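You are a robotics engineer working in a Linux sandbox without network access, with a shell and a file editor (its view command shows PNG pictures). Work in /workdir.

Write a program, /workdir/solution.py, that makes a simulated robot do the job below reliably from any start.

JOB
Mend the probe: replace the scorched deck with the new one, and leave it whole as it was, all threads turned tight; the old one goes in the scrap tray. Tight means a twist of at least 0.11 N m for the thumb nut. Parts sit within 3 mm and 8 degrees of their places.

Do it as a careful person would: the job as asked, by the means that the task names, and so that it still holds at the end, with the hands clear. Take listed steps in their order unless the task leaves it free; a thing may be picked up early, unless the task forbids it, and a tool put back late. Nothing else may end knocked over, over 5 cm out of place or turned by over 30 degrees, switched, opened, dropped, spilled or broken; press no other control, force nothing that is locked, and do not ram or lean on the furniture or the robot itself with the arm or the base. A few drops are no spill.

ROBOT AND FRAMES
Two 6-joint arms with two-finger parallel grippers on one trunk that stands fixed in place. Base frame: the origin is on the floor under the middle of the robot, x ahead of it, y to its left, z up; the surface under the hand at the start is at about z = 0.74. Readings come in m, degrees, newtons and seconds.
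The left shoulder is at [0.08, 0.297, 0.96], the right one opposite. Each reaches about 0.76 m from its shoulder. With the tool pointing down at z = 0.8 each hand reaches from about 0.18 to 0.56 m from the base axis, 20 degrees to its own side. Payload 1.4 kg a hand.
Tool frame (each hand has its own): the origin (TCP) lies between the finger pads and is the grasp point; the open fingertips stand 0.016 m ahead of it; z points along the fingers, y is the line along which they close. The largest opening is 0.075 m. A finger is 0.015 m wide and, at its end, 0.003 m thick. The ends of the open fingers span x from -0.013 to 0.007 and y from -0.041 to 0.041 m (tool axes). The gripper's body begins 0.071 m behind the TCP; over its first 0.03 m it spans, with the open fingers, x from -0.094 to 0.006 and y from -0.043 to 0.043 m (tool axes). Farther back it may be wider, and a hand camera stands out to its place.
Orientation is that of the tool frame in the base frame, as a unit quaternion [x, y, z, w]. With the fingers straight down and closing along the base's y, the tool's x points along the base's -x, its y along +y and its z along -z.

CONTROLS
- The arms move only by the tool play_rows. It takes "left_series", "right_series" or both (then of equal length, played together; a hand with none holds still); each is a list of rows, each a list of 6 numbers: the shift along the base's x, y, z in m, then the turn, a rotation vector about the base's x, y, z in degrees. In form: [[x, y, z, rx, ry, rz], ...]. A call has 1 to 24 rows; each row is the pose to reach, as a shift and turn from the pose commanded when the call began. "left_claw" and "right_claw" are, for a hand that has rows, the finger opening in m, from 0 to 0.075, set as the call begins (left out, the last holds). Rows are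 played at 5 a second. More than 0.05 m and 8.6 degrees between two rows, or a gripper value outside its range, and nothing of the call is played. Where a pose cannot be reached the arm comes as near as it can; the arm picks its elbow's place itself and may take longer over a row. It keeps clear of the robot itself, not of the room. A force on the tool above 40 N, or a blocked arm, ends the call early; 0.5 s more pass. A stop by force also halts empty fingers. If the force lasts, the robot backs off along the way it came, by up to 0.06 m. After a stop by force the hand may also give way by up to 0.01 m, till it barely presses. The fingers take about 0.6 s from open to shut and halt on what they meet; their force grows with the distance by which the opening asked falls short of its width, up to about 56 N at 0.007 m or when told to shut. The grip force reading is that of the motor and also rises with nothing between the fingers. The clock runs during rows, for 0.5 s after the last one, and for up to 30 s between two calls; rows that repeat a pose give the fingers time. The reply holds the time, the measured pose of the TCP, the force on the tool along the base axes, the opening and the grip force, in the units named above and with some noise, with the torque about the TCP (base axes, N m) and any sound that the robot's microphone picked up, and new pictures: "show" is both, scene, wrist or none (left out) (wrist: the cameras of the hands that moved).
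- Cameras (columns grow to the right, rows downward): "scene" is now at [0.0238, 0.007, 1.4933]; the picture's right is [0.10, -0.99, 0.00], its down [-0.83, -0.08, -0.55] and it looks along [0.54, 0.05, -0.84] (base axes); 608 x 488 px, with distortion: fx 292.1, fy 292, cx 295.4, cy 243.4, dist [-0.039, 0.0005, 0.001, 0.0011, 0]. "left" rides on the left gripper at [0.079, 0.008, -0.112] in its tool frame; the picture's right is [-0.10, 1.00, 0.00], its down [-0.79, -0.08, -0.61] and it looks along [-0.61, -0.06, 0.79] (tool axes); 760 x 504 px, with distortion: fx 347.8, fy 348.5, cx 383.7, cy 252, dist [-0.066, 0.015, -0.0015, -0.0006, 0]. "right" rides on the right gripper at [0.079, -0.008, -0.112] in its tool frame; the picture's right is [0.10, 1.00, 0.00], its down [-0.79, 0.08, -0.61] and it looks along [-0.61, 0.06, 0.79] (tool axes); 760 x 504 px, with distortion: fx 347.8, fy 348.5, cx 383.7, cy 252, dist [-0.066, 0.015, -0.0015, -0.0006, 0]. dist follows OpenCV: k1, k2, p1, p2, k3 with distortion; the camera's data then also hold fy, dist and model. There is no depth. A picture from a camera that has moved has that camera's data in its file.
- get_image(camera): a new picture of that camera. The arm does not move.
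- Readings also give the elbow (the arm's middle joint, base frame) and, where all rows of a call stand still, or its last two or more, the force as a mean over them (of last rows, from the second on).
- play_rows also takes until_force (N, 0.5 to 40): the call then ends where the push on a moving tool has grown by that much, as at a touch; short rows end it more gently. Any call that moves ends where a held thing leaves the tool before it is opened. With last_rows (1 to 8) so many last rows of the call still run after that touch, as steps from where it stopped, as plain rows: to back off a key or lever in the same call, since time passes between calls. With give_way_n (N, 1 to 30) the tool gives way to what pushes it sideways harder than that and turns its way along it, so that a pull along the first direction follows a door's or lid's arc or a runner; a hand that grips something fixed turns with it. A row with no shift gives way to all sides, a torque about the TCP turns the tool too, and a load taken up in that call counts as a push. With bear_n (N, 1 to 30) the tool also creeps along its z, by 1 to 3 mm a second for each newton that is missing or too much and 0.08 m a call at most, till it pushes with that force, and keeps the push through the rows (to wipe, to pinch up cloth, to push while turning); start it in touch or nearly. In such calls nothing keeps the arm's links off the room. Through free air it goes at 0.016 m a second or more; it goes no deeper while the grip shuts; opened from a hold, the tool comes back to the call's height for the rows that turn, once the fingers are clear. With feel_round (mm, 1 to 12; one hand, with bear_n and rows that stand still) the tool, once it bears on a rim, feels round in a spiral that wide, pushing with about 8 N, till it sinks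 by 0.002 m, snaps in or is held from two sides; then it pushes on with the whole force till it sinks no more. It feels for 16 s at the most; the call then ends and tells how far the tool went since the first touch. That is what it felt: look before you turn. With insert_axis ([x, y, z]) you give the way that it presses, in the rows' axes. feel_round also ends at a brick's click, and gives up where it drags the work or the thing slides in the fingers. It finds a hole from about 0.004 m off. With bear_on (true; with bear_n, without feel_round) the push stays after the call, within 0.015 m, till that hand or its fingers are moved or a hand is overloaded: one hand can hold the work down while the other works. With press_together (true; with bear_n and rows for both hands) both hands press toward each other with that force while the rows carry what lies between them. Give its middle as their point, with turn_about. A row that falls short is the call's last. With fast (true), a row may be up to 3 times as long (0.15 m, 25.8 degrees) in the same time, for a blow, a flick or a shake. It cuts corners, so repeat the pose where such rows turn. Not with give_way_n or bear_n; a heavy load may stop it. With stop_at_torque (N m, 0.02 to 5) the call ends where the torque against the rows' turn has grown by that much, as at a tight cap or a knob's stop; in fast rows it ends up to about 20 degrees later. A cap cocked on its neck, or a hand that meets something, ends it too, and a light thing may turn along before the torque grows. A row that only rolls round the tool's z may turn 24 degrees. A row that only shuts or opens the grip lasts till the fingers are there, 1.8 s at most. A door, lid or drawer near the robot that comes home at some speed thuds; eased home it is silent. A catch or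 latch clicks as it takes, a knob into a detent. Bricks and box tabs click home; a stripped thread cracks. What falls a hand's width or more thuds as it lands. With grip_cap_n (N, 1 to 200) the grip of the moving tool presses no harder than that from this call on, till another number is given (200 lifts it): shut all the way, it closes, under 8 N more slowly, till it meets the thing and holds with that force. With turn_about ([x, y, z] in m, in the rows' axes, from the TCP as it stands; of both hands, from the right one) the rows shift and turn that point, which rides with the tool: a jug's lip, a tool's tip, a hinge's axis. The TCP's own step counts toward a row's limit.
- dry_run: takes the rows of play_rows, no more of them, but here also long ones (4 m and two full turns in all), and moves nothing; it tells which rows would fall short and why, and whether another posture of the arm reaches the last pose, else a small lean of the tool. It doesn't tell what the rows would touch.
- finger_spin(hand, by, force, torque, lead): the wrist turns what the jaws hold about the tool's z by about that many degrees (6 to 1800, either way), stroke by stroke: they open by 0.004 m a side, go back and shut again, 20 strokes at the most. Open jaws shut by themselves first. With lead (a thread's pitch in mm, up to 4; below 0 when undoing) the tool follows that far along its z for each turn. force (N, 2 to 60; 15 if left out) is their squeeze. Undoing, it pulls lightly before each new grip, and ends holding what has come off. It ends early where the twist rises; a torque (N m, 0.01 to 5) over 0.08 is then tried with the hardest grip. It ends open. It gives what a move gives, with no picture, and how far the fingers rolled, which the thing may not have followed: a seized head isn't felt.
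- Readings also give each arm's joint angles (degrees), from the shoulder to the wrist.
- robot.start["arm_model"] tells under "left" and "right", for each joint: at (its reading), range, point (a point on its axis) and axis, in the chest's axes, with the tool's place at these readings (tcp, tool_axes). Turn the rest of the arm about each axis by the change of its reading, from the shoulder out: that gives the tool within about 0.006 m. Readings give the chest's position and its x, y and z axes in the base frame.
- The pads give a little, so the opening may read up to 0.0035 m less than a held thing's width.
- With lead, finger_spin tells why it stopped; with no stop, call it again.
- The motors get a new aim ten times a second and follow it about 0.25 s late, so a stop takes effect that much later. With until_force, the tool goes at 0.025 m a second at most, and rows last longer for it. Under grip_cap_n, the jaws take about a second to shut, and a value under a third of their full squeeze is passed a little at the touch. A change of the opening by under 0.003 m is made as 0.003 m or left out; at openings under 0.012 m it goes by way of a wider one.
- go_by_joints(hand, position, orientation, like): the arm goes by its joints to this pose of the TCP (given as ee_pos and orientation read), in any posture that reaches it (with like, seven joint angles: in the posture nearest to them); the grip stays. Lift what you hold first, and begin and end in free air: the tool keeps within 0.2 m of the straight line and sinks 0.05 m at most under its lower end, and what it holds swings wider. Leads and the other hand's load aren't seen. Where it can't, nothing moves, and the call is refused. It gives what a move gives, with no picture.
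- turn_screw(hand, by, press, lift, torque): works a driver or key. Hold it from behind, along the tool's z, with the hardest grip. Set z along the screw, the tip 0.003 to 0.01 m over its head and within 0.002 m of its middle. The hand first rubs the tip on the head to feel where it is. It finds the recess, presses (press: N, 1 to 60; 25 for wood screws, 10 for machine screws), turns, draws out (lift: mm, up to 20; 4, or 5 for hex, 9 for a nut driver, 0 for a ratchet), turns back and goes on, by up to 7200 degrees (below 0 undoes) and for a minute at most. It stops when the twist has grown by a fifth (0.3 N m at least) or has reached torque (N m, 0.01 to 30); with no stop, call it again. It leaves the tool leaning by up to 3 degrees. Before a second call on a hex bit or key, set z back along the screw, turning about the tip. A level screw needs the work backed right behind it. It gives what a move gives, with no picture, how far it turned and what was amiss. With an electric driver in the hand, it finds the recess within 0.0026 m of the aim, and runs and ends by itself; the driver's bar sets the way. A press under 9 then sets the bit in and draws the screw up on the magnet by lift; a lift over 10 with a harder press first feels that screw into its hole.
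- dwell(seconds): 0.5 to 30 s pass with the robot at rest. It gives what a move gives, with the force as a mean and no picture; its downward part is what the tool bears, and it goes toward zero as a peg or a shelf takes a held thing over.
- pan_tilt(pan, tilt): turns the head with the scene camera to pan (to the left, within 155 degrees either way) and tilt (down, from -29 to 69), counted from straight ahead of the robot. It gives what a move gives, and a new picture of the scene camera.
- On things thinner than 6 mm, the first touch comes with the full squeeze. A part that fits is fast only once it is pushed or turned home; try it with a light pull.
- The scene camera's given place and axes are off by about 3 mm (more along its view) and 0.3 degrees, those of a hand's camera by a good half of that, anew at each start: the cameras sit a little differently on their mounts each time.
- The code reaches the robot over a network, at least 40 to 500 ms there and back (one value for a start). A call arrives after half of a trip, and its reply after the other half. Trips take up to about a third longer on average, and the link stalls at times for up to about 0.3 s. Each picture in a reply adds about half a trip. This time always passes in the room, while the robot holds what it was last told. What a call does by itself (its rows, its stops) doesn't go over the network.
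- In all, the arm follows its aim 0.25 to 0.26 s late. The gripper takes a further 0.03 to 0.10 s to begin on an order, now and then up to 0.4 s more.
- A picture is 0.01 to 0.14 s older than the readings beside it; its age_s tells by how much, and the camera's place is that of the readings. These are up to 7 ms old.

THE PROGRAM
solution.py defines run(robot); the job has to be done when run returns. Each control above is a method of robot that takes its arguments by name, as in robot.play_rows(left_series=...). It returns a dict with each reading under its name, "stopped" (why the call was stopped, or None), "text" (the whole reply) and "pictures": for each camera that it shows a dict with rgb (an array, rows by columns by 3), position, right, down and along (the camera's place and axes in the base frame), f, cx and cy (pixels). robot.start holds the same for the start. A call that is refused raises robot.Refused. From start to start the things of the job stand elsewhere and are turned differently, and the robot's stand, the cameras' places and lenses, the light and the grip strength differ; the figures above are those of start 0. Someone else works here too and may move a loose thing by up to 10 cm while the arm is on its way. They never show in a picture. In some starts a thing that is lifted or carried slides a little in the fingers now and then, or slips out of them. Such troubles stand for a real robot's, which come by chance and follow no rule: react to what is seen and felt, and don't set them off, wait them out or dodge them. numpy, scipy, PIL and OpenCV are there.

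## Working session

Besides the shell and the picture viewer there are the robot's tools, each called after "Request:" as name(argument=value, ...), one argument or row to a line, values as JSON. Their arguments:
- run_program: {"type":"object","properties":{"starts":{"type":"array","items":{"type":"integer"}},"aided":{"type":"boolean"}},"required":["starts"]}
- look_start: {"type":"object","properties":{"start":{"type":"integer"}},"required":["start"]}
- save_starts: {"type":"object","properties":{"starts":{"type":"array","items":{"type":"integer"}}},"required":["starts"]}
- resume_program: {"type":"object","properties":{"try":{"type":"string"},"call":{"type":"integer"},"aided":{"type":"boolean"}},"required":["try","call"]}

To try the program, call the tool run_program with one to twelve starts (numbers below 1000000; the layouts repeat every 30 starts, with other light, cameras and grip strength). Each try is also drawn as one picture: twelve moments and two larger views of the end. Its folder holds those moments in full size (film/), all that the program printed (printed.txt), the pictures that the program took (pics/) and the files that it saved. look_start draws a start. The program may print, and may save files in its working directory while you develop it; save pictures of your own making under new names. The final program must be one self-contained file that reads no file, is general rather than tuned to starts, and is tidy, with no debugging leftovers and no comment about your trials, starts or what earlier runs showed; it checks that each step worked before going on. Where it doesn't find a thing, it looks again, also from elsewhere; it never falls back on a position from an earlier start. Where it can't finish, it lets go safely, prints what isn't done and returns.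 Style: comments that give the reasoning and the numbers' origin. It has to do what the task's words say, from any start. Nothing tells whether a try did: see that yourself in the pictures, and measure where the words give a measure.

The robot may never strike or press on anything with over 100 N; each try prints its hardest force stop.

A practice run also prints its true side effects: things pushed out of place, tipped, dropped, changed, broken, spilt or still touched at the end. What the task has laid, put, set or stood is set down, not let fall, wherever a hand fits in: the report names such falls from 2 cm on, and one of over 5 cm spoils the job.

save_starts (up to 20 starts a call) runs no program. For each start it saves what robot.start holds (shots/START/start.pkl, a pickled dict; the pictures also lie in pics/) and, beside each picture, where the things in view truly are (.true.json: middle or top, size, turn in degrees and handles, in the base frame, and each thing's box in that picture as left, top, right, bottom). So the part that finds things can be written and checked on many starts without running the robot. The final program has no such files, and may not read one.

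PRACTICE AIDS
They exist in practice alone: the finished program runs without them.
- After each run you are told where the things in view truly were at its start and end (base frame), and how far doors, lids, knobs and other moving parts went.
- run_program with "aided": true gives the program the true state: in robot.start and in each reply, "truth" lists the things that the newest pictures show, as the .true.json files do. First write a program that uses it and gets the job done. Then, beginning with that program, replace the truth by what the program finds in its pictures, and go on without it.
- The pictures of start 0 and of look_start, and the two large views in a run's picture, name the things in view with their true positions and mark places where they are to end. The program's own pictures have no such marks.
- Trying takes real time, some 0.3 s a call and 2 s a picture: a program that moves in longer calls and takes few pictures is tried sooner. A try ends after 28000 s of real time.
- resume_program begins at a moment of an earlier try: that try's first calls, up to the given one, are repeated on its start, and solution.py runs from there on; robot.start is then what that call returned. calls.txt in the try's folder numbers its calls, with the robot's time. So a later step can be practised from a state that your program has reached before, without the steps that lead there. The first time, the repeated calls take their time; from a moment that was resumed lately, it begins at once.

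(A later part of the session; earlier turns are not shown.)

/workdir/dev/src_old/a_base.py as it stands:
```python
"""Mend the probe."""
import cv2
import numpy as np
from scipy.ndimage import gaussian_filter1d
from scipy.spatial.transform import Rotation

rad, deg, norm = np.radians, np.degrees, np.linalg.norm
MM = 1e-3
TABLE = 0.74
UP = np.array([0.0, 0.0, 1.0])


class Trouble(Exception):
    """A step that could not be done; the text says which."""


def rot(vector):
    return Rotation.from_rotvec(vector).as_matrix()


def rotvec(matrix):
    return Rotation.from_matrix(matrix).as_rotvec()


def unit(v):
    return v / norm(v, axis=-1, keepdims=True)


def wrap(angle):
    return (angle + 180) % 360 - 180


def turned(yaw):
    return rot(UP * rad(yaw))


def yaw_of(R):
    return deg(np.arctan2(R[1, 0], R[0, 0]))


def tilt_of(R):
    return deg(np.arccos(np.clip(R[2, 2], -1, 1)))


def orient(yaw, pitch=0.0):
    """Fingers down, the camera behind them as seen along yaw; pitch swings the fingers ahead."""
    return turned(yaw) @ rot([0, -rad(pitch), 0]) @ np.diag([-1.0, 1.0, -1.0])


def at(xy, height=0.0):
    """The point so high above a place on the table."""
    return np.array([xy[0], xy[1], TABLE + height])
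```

```bash
cd /workdir && ls && wc -l src/*.py dev/*.py && cat solution.py && cat dev.sh build.sh && cat dev/fall.py
```

```text
build.sh
dev
dev.sh
mont.py
pics
runs
shots
solution.py
src
src_029
start0
tab.py
    92 src/a_base.py
   293 src/b_vision.py
   233 src/c_parts.py
   319 src/d_arm.py
    44 src/e_plan.py
   323 src/f_job.py
   543 src/g_job.py
    34 dev/arm.py
    52 dev/arm2.py
    18 dev/cam.py
     7 dev/cl.py
    80 dev/drv.py
    44 dev/dv.py
    30 dev/exp.py
    53 dev/exp2.py
    51 dev/fall.py
    29 dev/fing.py
    94 dev/fit.py
    92 dev/hand.py
    27 dev/kin.py
  1847 dev/main.py
    10 dev/mv.py
    19 dev/plot.py
    21 dev/rec.py
    10 dev/release.py
     8 dev/sh.py
    18 dev/slips.py
    12 dev/sm.py
     4 dev/solution_dev.py
     2 dev/sub.py
    13 dev/t1.py
    11 dev/t10.py
    14 dev/t11.py
    15 dev/t12.py
    10 dev/t13.py
    19 dev/t14.py
    15 dev/t15.py
    31 dev/t2.py
     8 dev/t20.py
    49 dev/t3.py
    15 dev/t4.py
    18 dev/t5.py
    19 dev/t6.py
    17 dev/t7.py
    20 dev/t8.py
    10 dev/t9.py
  4693 total
import sys; sys.path.insert(0,'/workdir/dev'); import fall
def run(robot): fall.test(robot,{
 22:{6:[('drop','new',.04,108),('drop','new',.003,85),('drop','new',.08,108),('drop','probe',.01,42)]},
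 23:{6:[('drop','probe',.01,42),('drop','new',.04,108)],7:[('drop','nut',.01,80),('drop','nut',.1,60)],9:[('drop','shell',.01,50),('drop','lid',.003,86)]}})
#!/bin/sh
# make solution.py the dev driver; optional args are passed to drive()
/workdir/build.sh
cat > /workdir/solution.py <<E2
import sys; sys.path.insert(0,'/workdir/dev'); import drv
def run(robot): drv.drive(robot$1)
E2
#!/bin/sh
cat /workdir/src/*.py > /workdir/dev/main.py
"""practice only: lets parts fall on purpose to exercise the recovery"""
from drv import *
import drv
def let_go(job,arm):
    part=arm.held;arm.load=0
    arm.hold(3,opening=0.075);arm.play(arm.lead(arm.column(arm.p,arm.R,arm.p[2]+0.08)) );arm.hold(5,opening=0.0)
def drop(job,part,height,tilt,rng):
    log('DROPTEST',part.name,height,tilt)
    need=min(44,max(0,tilt-60))
    arm=job.fetch(part,lambda a,pitch,tw:0 if pitch>=need-3 and a is job.worker else np.inf)
    pitch=arm.held_as()[0]-tilt
    spots=job.free_spots(part,0.07);spots=spots[(job.table.room(spots)>0.09)]
    opts=[(apart(p,job.probe.p)/.2+rng.random(),p,sw) for p in spots[::3] for sw in SWINGS]
    def sur(p,sw):
        t,R=arm.holding(p+height*UP,arm.bearing(p)+sw,pitch)
        return 0 if arm.reach(t,R) is not None and arm.reach(t+.03*UP,R) is not None and (t+hand_points(R,.075))[:,2].min()>TABLE and min(o.gap(t+hand_points(R,.075)).min() for o in job.others(part))>.02 and (t+hand_points(R,.075))[:,0].min()>.18 else np.inf
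    _,p,sw=cheapest(opts,sur)
    job.travel(arm,*arm.holding(p+(height+.05)*UP,arm.bearing(p)+sw,max(pitch,-20)))
    arm.go(*arm.holding(p+(height+.02)*UP,arm.bearing(p)+sw,pitch));arm.go(*arm.holding(p+height*UP,arm.bearing(p)+sw,pitch))
    keep=arm.carried();let_go(job,arm);arm.note_grip(*keep)
def over_rod(job,part,height,off,rng):
    log('DROPTEST rod',part.name,height,off)
    arm=job.fetch(part,job.onto_probe(part));heading=arm.bearing(job.probe.p)
    p=at(job.probe.p,ROD_TOP+height)+turned(rng.random()*360)[0]*off
    job.see_held(arm,job.travel(arm,*arm.holding(p,heading),look=True))
    keep=arm.carried();arm.hold(4,opening=0.075);arm.go(arm.p+.02*UP);arm.hold(5,opening=0.0);arm.note_grip(*keep)
def trial(job,fn,*a):
    state=[0]
    def step():
        if not state[0]:
            fn(job,*a);state[0]=1;raise Trouble('dropped on purpose')
    t=S.t
    try: job.attempt(step);r='ok'
    except Trouble as e: r='FAILED %s'%e
    part=a[0];T=S.T.get(NAMES.get(part.name,part.name),{})
    log('RESULT',part.name,a[1:3],r,'tilt',T.get('tilt'),'in stack',part in job.stack,'%.0fs'%(S.t-t));print('RESULT',part.name,a[1:3],r,T.get('tilt'))
    return r=='ok'
def test(robot,plan):
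    import builtins
    M.print=lambda *a:None
    robot=Robot(robot);job=S.job=Job(robot);n=int(os.getcwd().split('start')[-1]);rng=np.random.default_rng(n)
    P={p.name.split()[0]:p for p in (job.new,job.old,job.shell,job.lid,job.nut,job.probe,*job.decks)}
    plan=plan[n]
    try:
        for k,(task,*step) in enumerate(job.steps()):
            for kind,name,a,b in plan.get(k,[]):
                if not trial(job,{'drop':drop,'rod':over_rod}[kind],P[name],a,b,rng): return
                if kind=='rod' and P[name] in job.stack: job.attempt(job.remove,P[name])
            if k>=max(plan): break
            log('STEP',k,task);job.attempt(*step)
    except Exception: log(traceback.format_exc());print(traceback.format_exc()[-600:])
```

```bash
cd /workdir && cat src/a_base.py src/b_vision.py
```

```text
"""Mend the probe."""
from contextlib import suppress

import cv2
import numpy as np
from scipy.ndimage import gaussian_filter1d
from scipy.spatial.transform import Rotation

rad, deg, norm = np.radians, np.degrees, np.linalg.norm
MM = 1e-3
TABLE = 0.74
UP = np.array([0.0, 0.0, 1.0])
AHEAD = np.array([0.48, 0.0])  # the middle of what both hands reach


class Trouble(Exception):
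    """A step that could not be done; the text says which."""


class Lost(Trouble):
    def __init__(self, thing):
        super().__init__(f"the {thing.name} is not where it was")
        self.thing = thing


def rot(vector):
    return Rotation.from_rotvec(vector).as_matrix()


def rotvec(matrix):
    return Rotation.from_matrix(matrix).as_rotvec()


def unit(v):
    return v / norm(v, axis=-1, keepdims=True)


def wrap(angle):
    return (angle + 180) % 360 - 180


def turned(yaw):
    return rot(UP * rad(yaw))


def yaw_of(R):
    return deg(np.arctan2(R[1, 0], R[0, 0]))


def heading_of(R):
    """The yaw of a hand, by the line along which its fingers close."""
    return deg(np.arctan2(-R[0, 1], R[1, 1]))


def tilt_of(R):
    return deg(np.arccos(np.clip(R[2, 2], -1, 1)))


def pitch_of(R):
    return deg(np.arctan2(-R[2, 0], -R[2, 2]))


def orient(yaw, pitch=0.0):
    """Fingers down, the camera behind them as seen along yaw; pitch swings the fingers ahead."""
    return turned(yaw) @ rot([0, -rad(pitch), 0]) @ np.diag([-1.0, 1.0, -1.0])


def at(xy, height=0.0):
    """The point so high above a place on the table."""
    return np.array([xy[0], xy[1], TABLE + height])


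def apart(a, b):
    return norm(a[..., :2] - b[..., :2], axis=-1)


def lattice(*axes):
    return np.stack(np.meshgrid(*axes), -1).reshape(-1, len(axes)).astype(float)


def cheapest(options, surcharge):
    """The best of (cost, *choice), or None. The surcharge is slow to work out, so it is asked only
    of choices that can still win; it is infinite for those that are ruled out."""
    best, least = None, np.inf
    for cost, *choice in sorted(options, key=lambda option: option[0]):
        if cost >= least - 0.1:
            break
        total = cost + surcharge(*choice)
        if total < least:
            best, least = (total, *choice), total
    return best


# ---------------------------------------------------------------------------------------------
# Pictures and the fitting of outlines
# ---------------------------------------------------------------------------------------------

# Directions in RGB: how the inside of an outline differs from what lies outside it.
ANY = np.zeros(3)
DARK = -unit(np.ones(3))
RED, GREEN = unit(np.array([2.0, -1, -1])), unit(np.array([-0.55, 0.80, -0.25]))
BLUE, PURPLE = unit(np.array([-0.65, -0.10, 0.75])), unit(np.array([-0.14, -0.63, 0.77]))
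YELLOW = unit(np.array([0.54, 0.26, -0.80]))


class View:
    """A picture with its lens and its place (t, R) in the base frame."""

    def __init__(self, picture):
        self.img = picture["rgb"].astype(np.float32)
        self.K = np.array([[picture["f"], 0, picture["cx"]],
                           [0, picture.get("fy", picture["f"]), picture["cy"]], [0, 0, 1.0]])
        self.dist = np.array(picture.get("dist", np.zeros(5)), float)
        u, _, vt = np.linalg.svd(np.c_[picture["right"], picture["down"], picture["along"]])
        self.R, self.t = u @ vt, np.array(picture["position"], float)
        self.blocked = np.zeros(self.img.shape[:2], np.float32)

    def px(self, points):
        """Pixels of base-frame points; what lies behind or far beside the lens lands off the picture."""
        c = (points - self.t) @ self.R
        x, y = (np.clip(c[..., k] / np.maximum(c[..., 2], 1e-4), -1.6, 1.6) for k in (0, 1))
        k1, k2, p1, p2, k3 = self.dist
        r = x * x + y * y
        g = 1 + r * (k1 + r * (k2 + r * k3))
        u = x * g + 2 * p1 * x * y + p2 * (r + 2 * x * x)
        v = y * g + p1 * (r + 2 * y * y) + 2 * p2 * x * y
        return np.stack([u * self.K[0, 0] + self.K[0, 2], v * self.K[1, 1] + self.K[1, 2]], -1)

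    def sample(self, uv, image=None):
        image = self.img if image is None else image
        m = np.asarray(uv, np.float32).reshape(-1, uv.shape[-2], 2)
        out = cv2.remap(image, m[..., 0], m[..., 1], cv2.INTER_LINEAR, borderMode=cv2.BORDER_REPLICATE)
        return out.reshape(uv.shape[:-1] + image.shape[2:])

    def sees(self, uv):
        size = np.array(self.img.shape[1::-1])
        return (uv > 3).all(-1) & (uv < size - 4).all(-1) & (self.sample(uv, self.blocked) < 0.01)

    def block(self, points, margin=3):
        """Leave out of all fits what the hull of these points covers."""
        hull = cv2.convexHull(np.round(self.px(points)).astype(np.int32))
        cv2.fillPoly(self.blocked, [hull], 1)
        cv2.polylines(self.blocked, [hull], True, 1, 2 * margin)

    def from_above(self, xy, reach, height, cell):
        """The picture redrawn on a level plane: its points, their colours, and which are in sight."""
        steps = np.arange(-reach, reach + cell / 2, cell)
        points = at(xy, height) + np.stack(np.broadcast_arrays(steps[:, None], steps, 0.0), -1)
        uv = self.px(points)
        return points, self.sample(uv), self.sees(uv)

    def likeness(self, colours, hue):
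        """0..1 for how clearly colours have this hue. Most of a picture is grey: that sets the white."""
        c = colours / unit(np.median(self.img[::4, ::4].reshape(-1, 3), axis=0))
        c = (c - c.mean(-1, keepdims=True)) / (c.mean(-1, keepdims=True) + 10)
        along = c @ hue
        return np.clip((along - 1.8 * norm(c - along[..., None] * hue, axis=-1) - 0.05) / 0.15, 0, 1)


class Shape:
    """Edges of a thing, and upright cylinders that hide edges, in its own frame; given in mm."""

    def __init__(self):
        self.solids, self.rings, self.flanks, self.lines, self.blocks = [], [], [], [], []

    def solid(self, r, z0, z1, x=0, y=0):
        self.solids.append(np.array([x, y, r, z0, z1]) * MM)
        return self

    def ring(self, r, z, inside=ANY, x=0, y=0):
        self.rings.append((*np.array([x, y, r, z]) * MM, inside))
        return self

    def flank(self, r, z0, z1, inside=ANY, x=0, y=0):
        self.flanks.append((*np.array([x, y, r, z0, z1]) * MM, inside))
        return self

    def line(self, a, b, inside=ANY):
        self.lines.append((np.array(a) * MM, np.array(b) * MM, inside))
        return self

    def box(self, x0, x1, y0, y1, z, inside=ANY):
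        corners = [(x0, y0, z), (x1, y0, z), (x1, y1, z), (x0, y1, z)]
        for k in range(4):
            self.line(corners[k - 1], corners[k], inside)
        return self

    def block(self, x, y, z, inside):
        """The silhouette of a block that reaches so far from the origin."""
        self.blocks.append((np.array([(-x, -y), (x, -y), (x, y), (-x, y)]) * MM, z * MM, inside))
        return self

    def outline(self, eye, gap):
        """Points on the edges that an eye sees, about gap apart, their tangents and inside colours."""
        pieces = []
        for x, y, r, z, inside in self.rings:
            a = np.linspace(0, 2 * np.pi, max(12, int(2 * np.pi * r / gap)), endpoint=False)
            pieces.append((np.c_[x + r * np.cos(a), y + r * np.sin(a), 0 * a + z],
                           np.c_[-np.sin(a), np.cos(a), 0 * a] * np.sign(eye[2] - z), inside))
        lines = list(self.lines)
        for x, y, r, z0, z1, inside in self.flanks:
            dx, dy = eye[:2] - [x, y]
            if np.hypot(dx, dy) > 1.2 * r:
                for side in (1, -1):
                    a = np.arctan2(dy, dx) + side * np.arccos(r / np.hypot(dx, dy))
                    ends = [np.array([x + r * np.cos(a), y + r * np.sin(a), z]) for z in (z0, z1)]
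                    lines.append((*ends[::side], inside))
        for corners, z, inside in self.blocks:  # the foot of the sides that face the eye, the top of the others
            sides = [(a, b, z * ((eye[:2] - a) @ (a + b) < 0)) for a, b in zip(corners, np.roll(corners, -1, 0))]
            loop = np.array([(*corner, level) for a, b, level in sides for corner in (a, b)])
            lines += [(a, b, inside) for a, b in zip(loop, np.roll(loop, -1, 0)) if (a != b).any()]
        for a, b, inside in lines:
            n = max(2, int(norm(np.cross(b - a, unit(eye - a))) / gap))
            pieces.append((a + (np.arange(n)[:, None] + 0.5) / n * (b - a), np.tile(unit(b - a), (n, 1)), inside))
        points, tangents = (np.vstack([piece[k] for piece in pieces]) for k in (0, 1))
        inside = np.vstack([np.tile(piece[2], (len(piece[0]), 1)) for piece in pieces])
        ray, seen = eye - points, np.ones(len(points), bool)
        for x, y, r, z0, z1 in self.solids:  # shrunk by 0.2 mm, so that none hides its own edges
            o = points[:, :2] - [x, y]
            a, b = (ray[:, :2] ** 2).sum(1) + 1e-12, (o * ray[:, :2]).sum(1)
            root = np.sqrt(np.maximum(b * b - a * ((o * o).sum(1) - (r - 2e-4) ** 2), 0))
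            levels = np.sort((np.array([[z0 + 2e-4], [z1 - 2e-4]]) - points[:, 2]) / ray[:, 2], axis=0)
            enter = np.maximum(np.maximum((-b - root) / a, levels[0]), 0)
            seen &= enter >= np.minimum((-b + root) / a, levels[1])
        return points[seen], tangents[seen], inside[seen]


class Edges:
    """Edge strength along the normals of a drawn outline, and how the outline moves with its pose."""

    def __init__(self, view, shape, p, R, span):
        points, tangents, inside = shape.outline((view.t - p) @ R, 2.5 * norm(view.t - p) / view.K[0, 0])
        arms = points @ R.T
        uv = view.px(p + arms)
        keep = view.sees(uv)
        self.count, self.share = int(keep.sum()), keep.mean()
        if self.count < 12:
            return
        arms, uv, inside = arms[keep], uv[keep], inside[keep]
        along = unit(view.px(p + arms + 1e-4 * tangents[keep] @ R.T) - uv)
        normal = np.c_[-along[:, 1], along[:, 0]]
        shift = np.stack([((view.px(p + arms + 1e-5 * e) - uv) * normal).sum(1) / 1e-5 for e in np.eye(3)], 1)
        self.J = np.c_[shift, np.cross(arms, shift)]
        self.uv, self.normal = uv, normal
        steps = np.arange(-span - 2, span + 2.01, 0.5)
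        profile = sum(view.sample(uv[:, None] + normal[:, None] * steps[:, None] + along[:, None] * k)
                      for k in (-1, 0, 1)) / 3
        slope = 2 * gaussian_filter1d(profile, 1.6, axis=1, order=1)[:, 4:-4]
        signed = np.maximum(-(slope * inside[:, None]).sum(2), 0)
        self.steps = steps[4:-4]
        self.strength = e = np.where(inside.any(1)[:, None], signed, norm(slope, axis=2))
        self.crest = np.pad((e[:, 1:-1] >= e[:, :-2]) & (e[:, 1:-1] > e[:, 2:]), ((0, 0), (1, 1)))

    def refine(self, x, prior, weight, widths):
        """Robust least squares to the nearest crests; widths (px) narrow from round to round."""
        e, rows = self.strength, np.arange(self.count)
        for width in widths:
            near = np.exp(-0.5 * ((self.steps - (self.J @ x)[:, None]) / (1.2 * width)) ** 2)
            k = np.clip((np.sqrt(e) * near * self.crest).argmax(1), 1, len(self.steps) - 2)
            a, b, c = e[rows, k - 1], e[rows, k], e[rows, k + 1]
            offset = self.steps[k] + 0.5 * np.clip(0.5 * (a - c) / np.minimum(a - 2 * b + c, -1e-6), -1, 1)
            b = b * self.crest[rows, k]
            w = b * b / (b * b + 16) / (1 + ((offset - self.J @ x) / width) ** 2) ** 2
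            self.information = self.J.T @ (self.J * w[:, None])
            x = np.linalg.solve(self.information + weight, self.J.T @ (w * offset) + weight @ prior)
        # Grain gives slopes of up to about 2.5 grey levels a pixel.
        self.met = (np.abs(offset - self.J @ x) < 0.8) & (b > 2.5)
        return x

    def consensus(self, prior, weight):
        """The pose that most edges agree on, from many random sets of six crests."""
        e = self.strength
        chance = (e * e / (e * e + 36) * self.crest).ravel() ** 2 + 1e-9
        drawn = np.random.default_rng(0).choice(e.size, (1500, 6), p=chance / chance.sum())
        point, step = np.divmod(drawn, len(self.steps))
        Jt = self.J[point].transpose(0, 2, 1)
        poses = np.linalg.solve(Jt @ self.J[point] + weight,
                                Jt @ self.steps[step][..., None] + (weight @ prior)[:, None])[..., 0]

        def score(xs):
            k = np.round((xs @ self.J.T - self.steps[0]) * 2).astype(int)
            hit = e[np.arange(self.count), np.clip(k, 0, len(self.steps) - 1)] * (k >= 0) * (k < len(self.steps))
            return (hit * hit / (hit * hit + 25)).sum(1) - ((xs - prior) @ weight * (xs - prior)).sum(1)

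        best = np.vstack([poses[np.argsort(-score(poses))[:12]], np.zeros(6)])
        best = np.array([self.refine(x, prior, weight, (2, 1.2, 0.8)) for x in best])
        return best[score(best).argmax()]


class Fit:
    """The pose of a shape in a view. doubt: of the first guess, sideways and in height (mm), in tilt
    and in yaw (degrees). good: the share of the outline in sight that meets an edge."""

    def __init__(self, view, shape, p, R, doubt, spans=(10, 4)):
        side, height, tilt, yaw = doubt
        weight = np.diag(np.r_[np.array([side, side, height]) * MM, rad([tilt, tilt, yaw])] ** -2.0)
        self.p, self.R, self.good = p, R, 0.0
        for span in (*spans, 0, 0):
            self.edges = edges = Edges(view, shape, self.p, self.R, max(span, 3))
            if edges.count < 12 or edges.share < 0.2:
                return
            prior = np.r_[p - self.p, rotvec(R @ self.R.T)]
            x = edges.consensus(prior, weight) if span else edges.refine(np.zeros(6), prior, weight, (1, 0.7, 0.5))
            self.p, self.R = self.p + x[:3], rot(x[3:]) @ self.R
        self.good = edges.met.mean()


def edge_field(colours):
    """The edges' directions, as cosine and sine of the doubled angle: so either side may be the brighter."""
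    down, right = np.gradient(cv2.GaussianBlur(colours, (0, 0), 1.0), axis=(0, 1))
    return (np.dstack([(down * down - right * right).sum(2), 2 * (down * right).sum(2)])
            / ((down * down + right * right).sum(2) + 6)[..., None])


def sweep(view, shape, tiles, poses):
    """Try a shape all over these 40 mm tiles of the table, in each pose (shift of its origin, R). Returns
    the ten in which its outline runs best along the picture's edges."""
    field = np.pad(edge_field(view.img) * (1 - view.blocked[..., None]), ((0, 1), (0, 1), (0, 0)))
    field = cv2.GaussianBlur(field, (0, 0), 1.5)
    field[[0, -1]] = field[:, [0, -1]] = 0
    shifts, found = MM * lattice(range(-18, 19, 4), range(-18, 19, 4), [0]), []
    for tile in tiles:
        for shift, R in poses:
            points, tangents, _ = shape.outline((view.t - tile - shift) @ R, 0.005)
            points = tile + shift + points @ R.T
            angle = 2 * np.arctan2(*(view.px(points + MM * tangents @ R.T) - view.px(points)).T)
            edges = view.sample(view.px(points + shifts[:, None]), field)
            score = -(edges * np.c_[np.cos(angle), np.sin(angle)]).sum(-1).mean(-1)
            found.append((score.max(), tile + shift + shifts[score.argmax()], R))
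    return [(p, R) for _, p, R in sorted(found, key=lambda one: -one[0])[:10]]


def find_discs(view, xy, reach, radius, height, hue):
    """Places within reach of xy where a level disc of this radius and hue may be: the best few."""
    cell = max(0.001, 0.7 * norm(view.t - at(xy, height)) / view.K[0, 0])
    points, colours, seen = view.from_above(xy, reach + 1.5 * radius, height, cell)
    n = int(1.4 * radius / cell)
    dx, dy = np.mgrid[-n:n + 1, -n:n + 1] * cell
    r = np.hypot(dx, dy)

    def mean(image, kernel, factor=1.0):
        kernel = (kernel * factor / kernel.sum()).astype(np.float32)
        return cv2.filter2D((image * seen).astype(np.float32), -1, kernel, borderType=cv2.BORDER_CONSTANT)

    field, rim, angle = edge_field(colours), np.exp(-0.5 * ((r - radius) / cell) ** 2), 2 * np.arctan2(dy, dx)
    score = mean(field[..., 0], rim, np.cos(angle)) + mean(field[..., 1], rim, np.sin(angle))
    if hue is not None:
        like = view.likeness(colours, hue)
        inside = mean(like, r < radius)
        score = (score + inside - mean(like, (r > 1.2 * radius) & (r < 1.4 * radius))) * (inside > 0.2)
    score = score * (apart(points, xy) < reach)
    peak = (score == cv2.dilate(score, np.ones((n, n), np.uint8))) & (score > 0.15)
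    return [at(p) for p in points[peak][np.argsort(-score[peak])[:int(2 + 15 * reach)]]]


class Table:
    """Where the scene camera sees bare table: smooth, and of the tint that most of it has."""
    CELL = 0.005

    def __init__(self, view):
        self.points, colours, seen = view.from_above(AHEAD, 0.7, 0.0, self.CELL)
        colours = cv2.GaussianBlur(colours, (0, 0), 0.8)
        grey = colours.mean(-1) + 1
        tint = colours / grey[..., None]
        middle = (np.abs(self.points[..., :2] - AHEAD) < [0.13, 0.3]).all(-1)
        # Shadows dim the table by up to 40 %, but softly: under 4 % from cell to cell.
        bare = (seen & (norm(tint - np.median(tint[middle], axis=0), axis=-1) < 0.09)
                & (grey > 0.5 * np.median(grey[middle])) & (norm(np.gradient(np.log(grey)), axis=0) < 0.045))
        labels = cv2.connectedComponents(bare.astype(np.uint8), connectivity=4)[1]
        bare = (labels == np.bincount(labels[middle & bare], minlength=1).argmax()).astype(np.uint8)
        self.map = self.CELL * (cv2.distanceTransform(bare, cv2.DIST_L2, 5)
                                - cv2.distanceTransform(1 - bare, cv2.DIST_L2, 5))

    def room(self, p):
        """How far the table is bare around a place; below zero, how far it is to bare table."""
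        cells = np.round((p[..., :2] - self.points[0, 0, :2]) / self.CELL).astype(int).clip(0, len(self.map) - 1)
        return self.map[cells[..., 0], cells[..., 1]]

    def take(self, p, radius):
        self.map = np.minimum(self.map, apart(self.points, p) - radius)

    def spots(self, radius):
        points = self.points[::3, ::3].reshape(-1, 3)
        return points[self.room(points) > radius]
```

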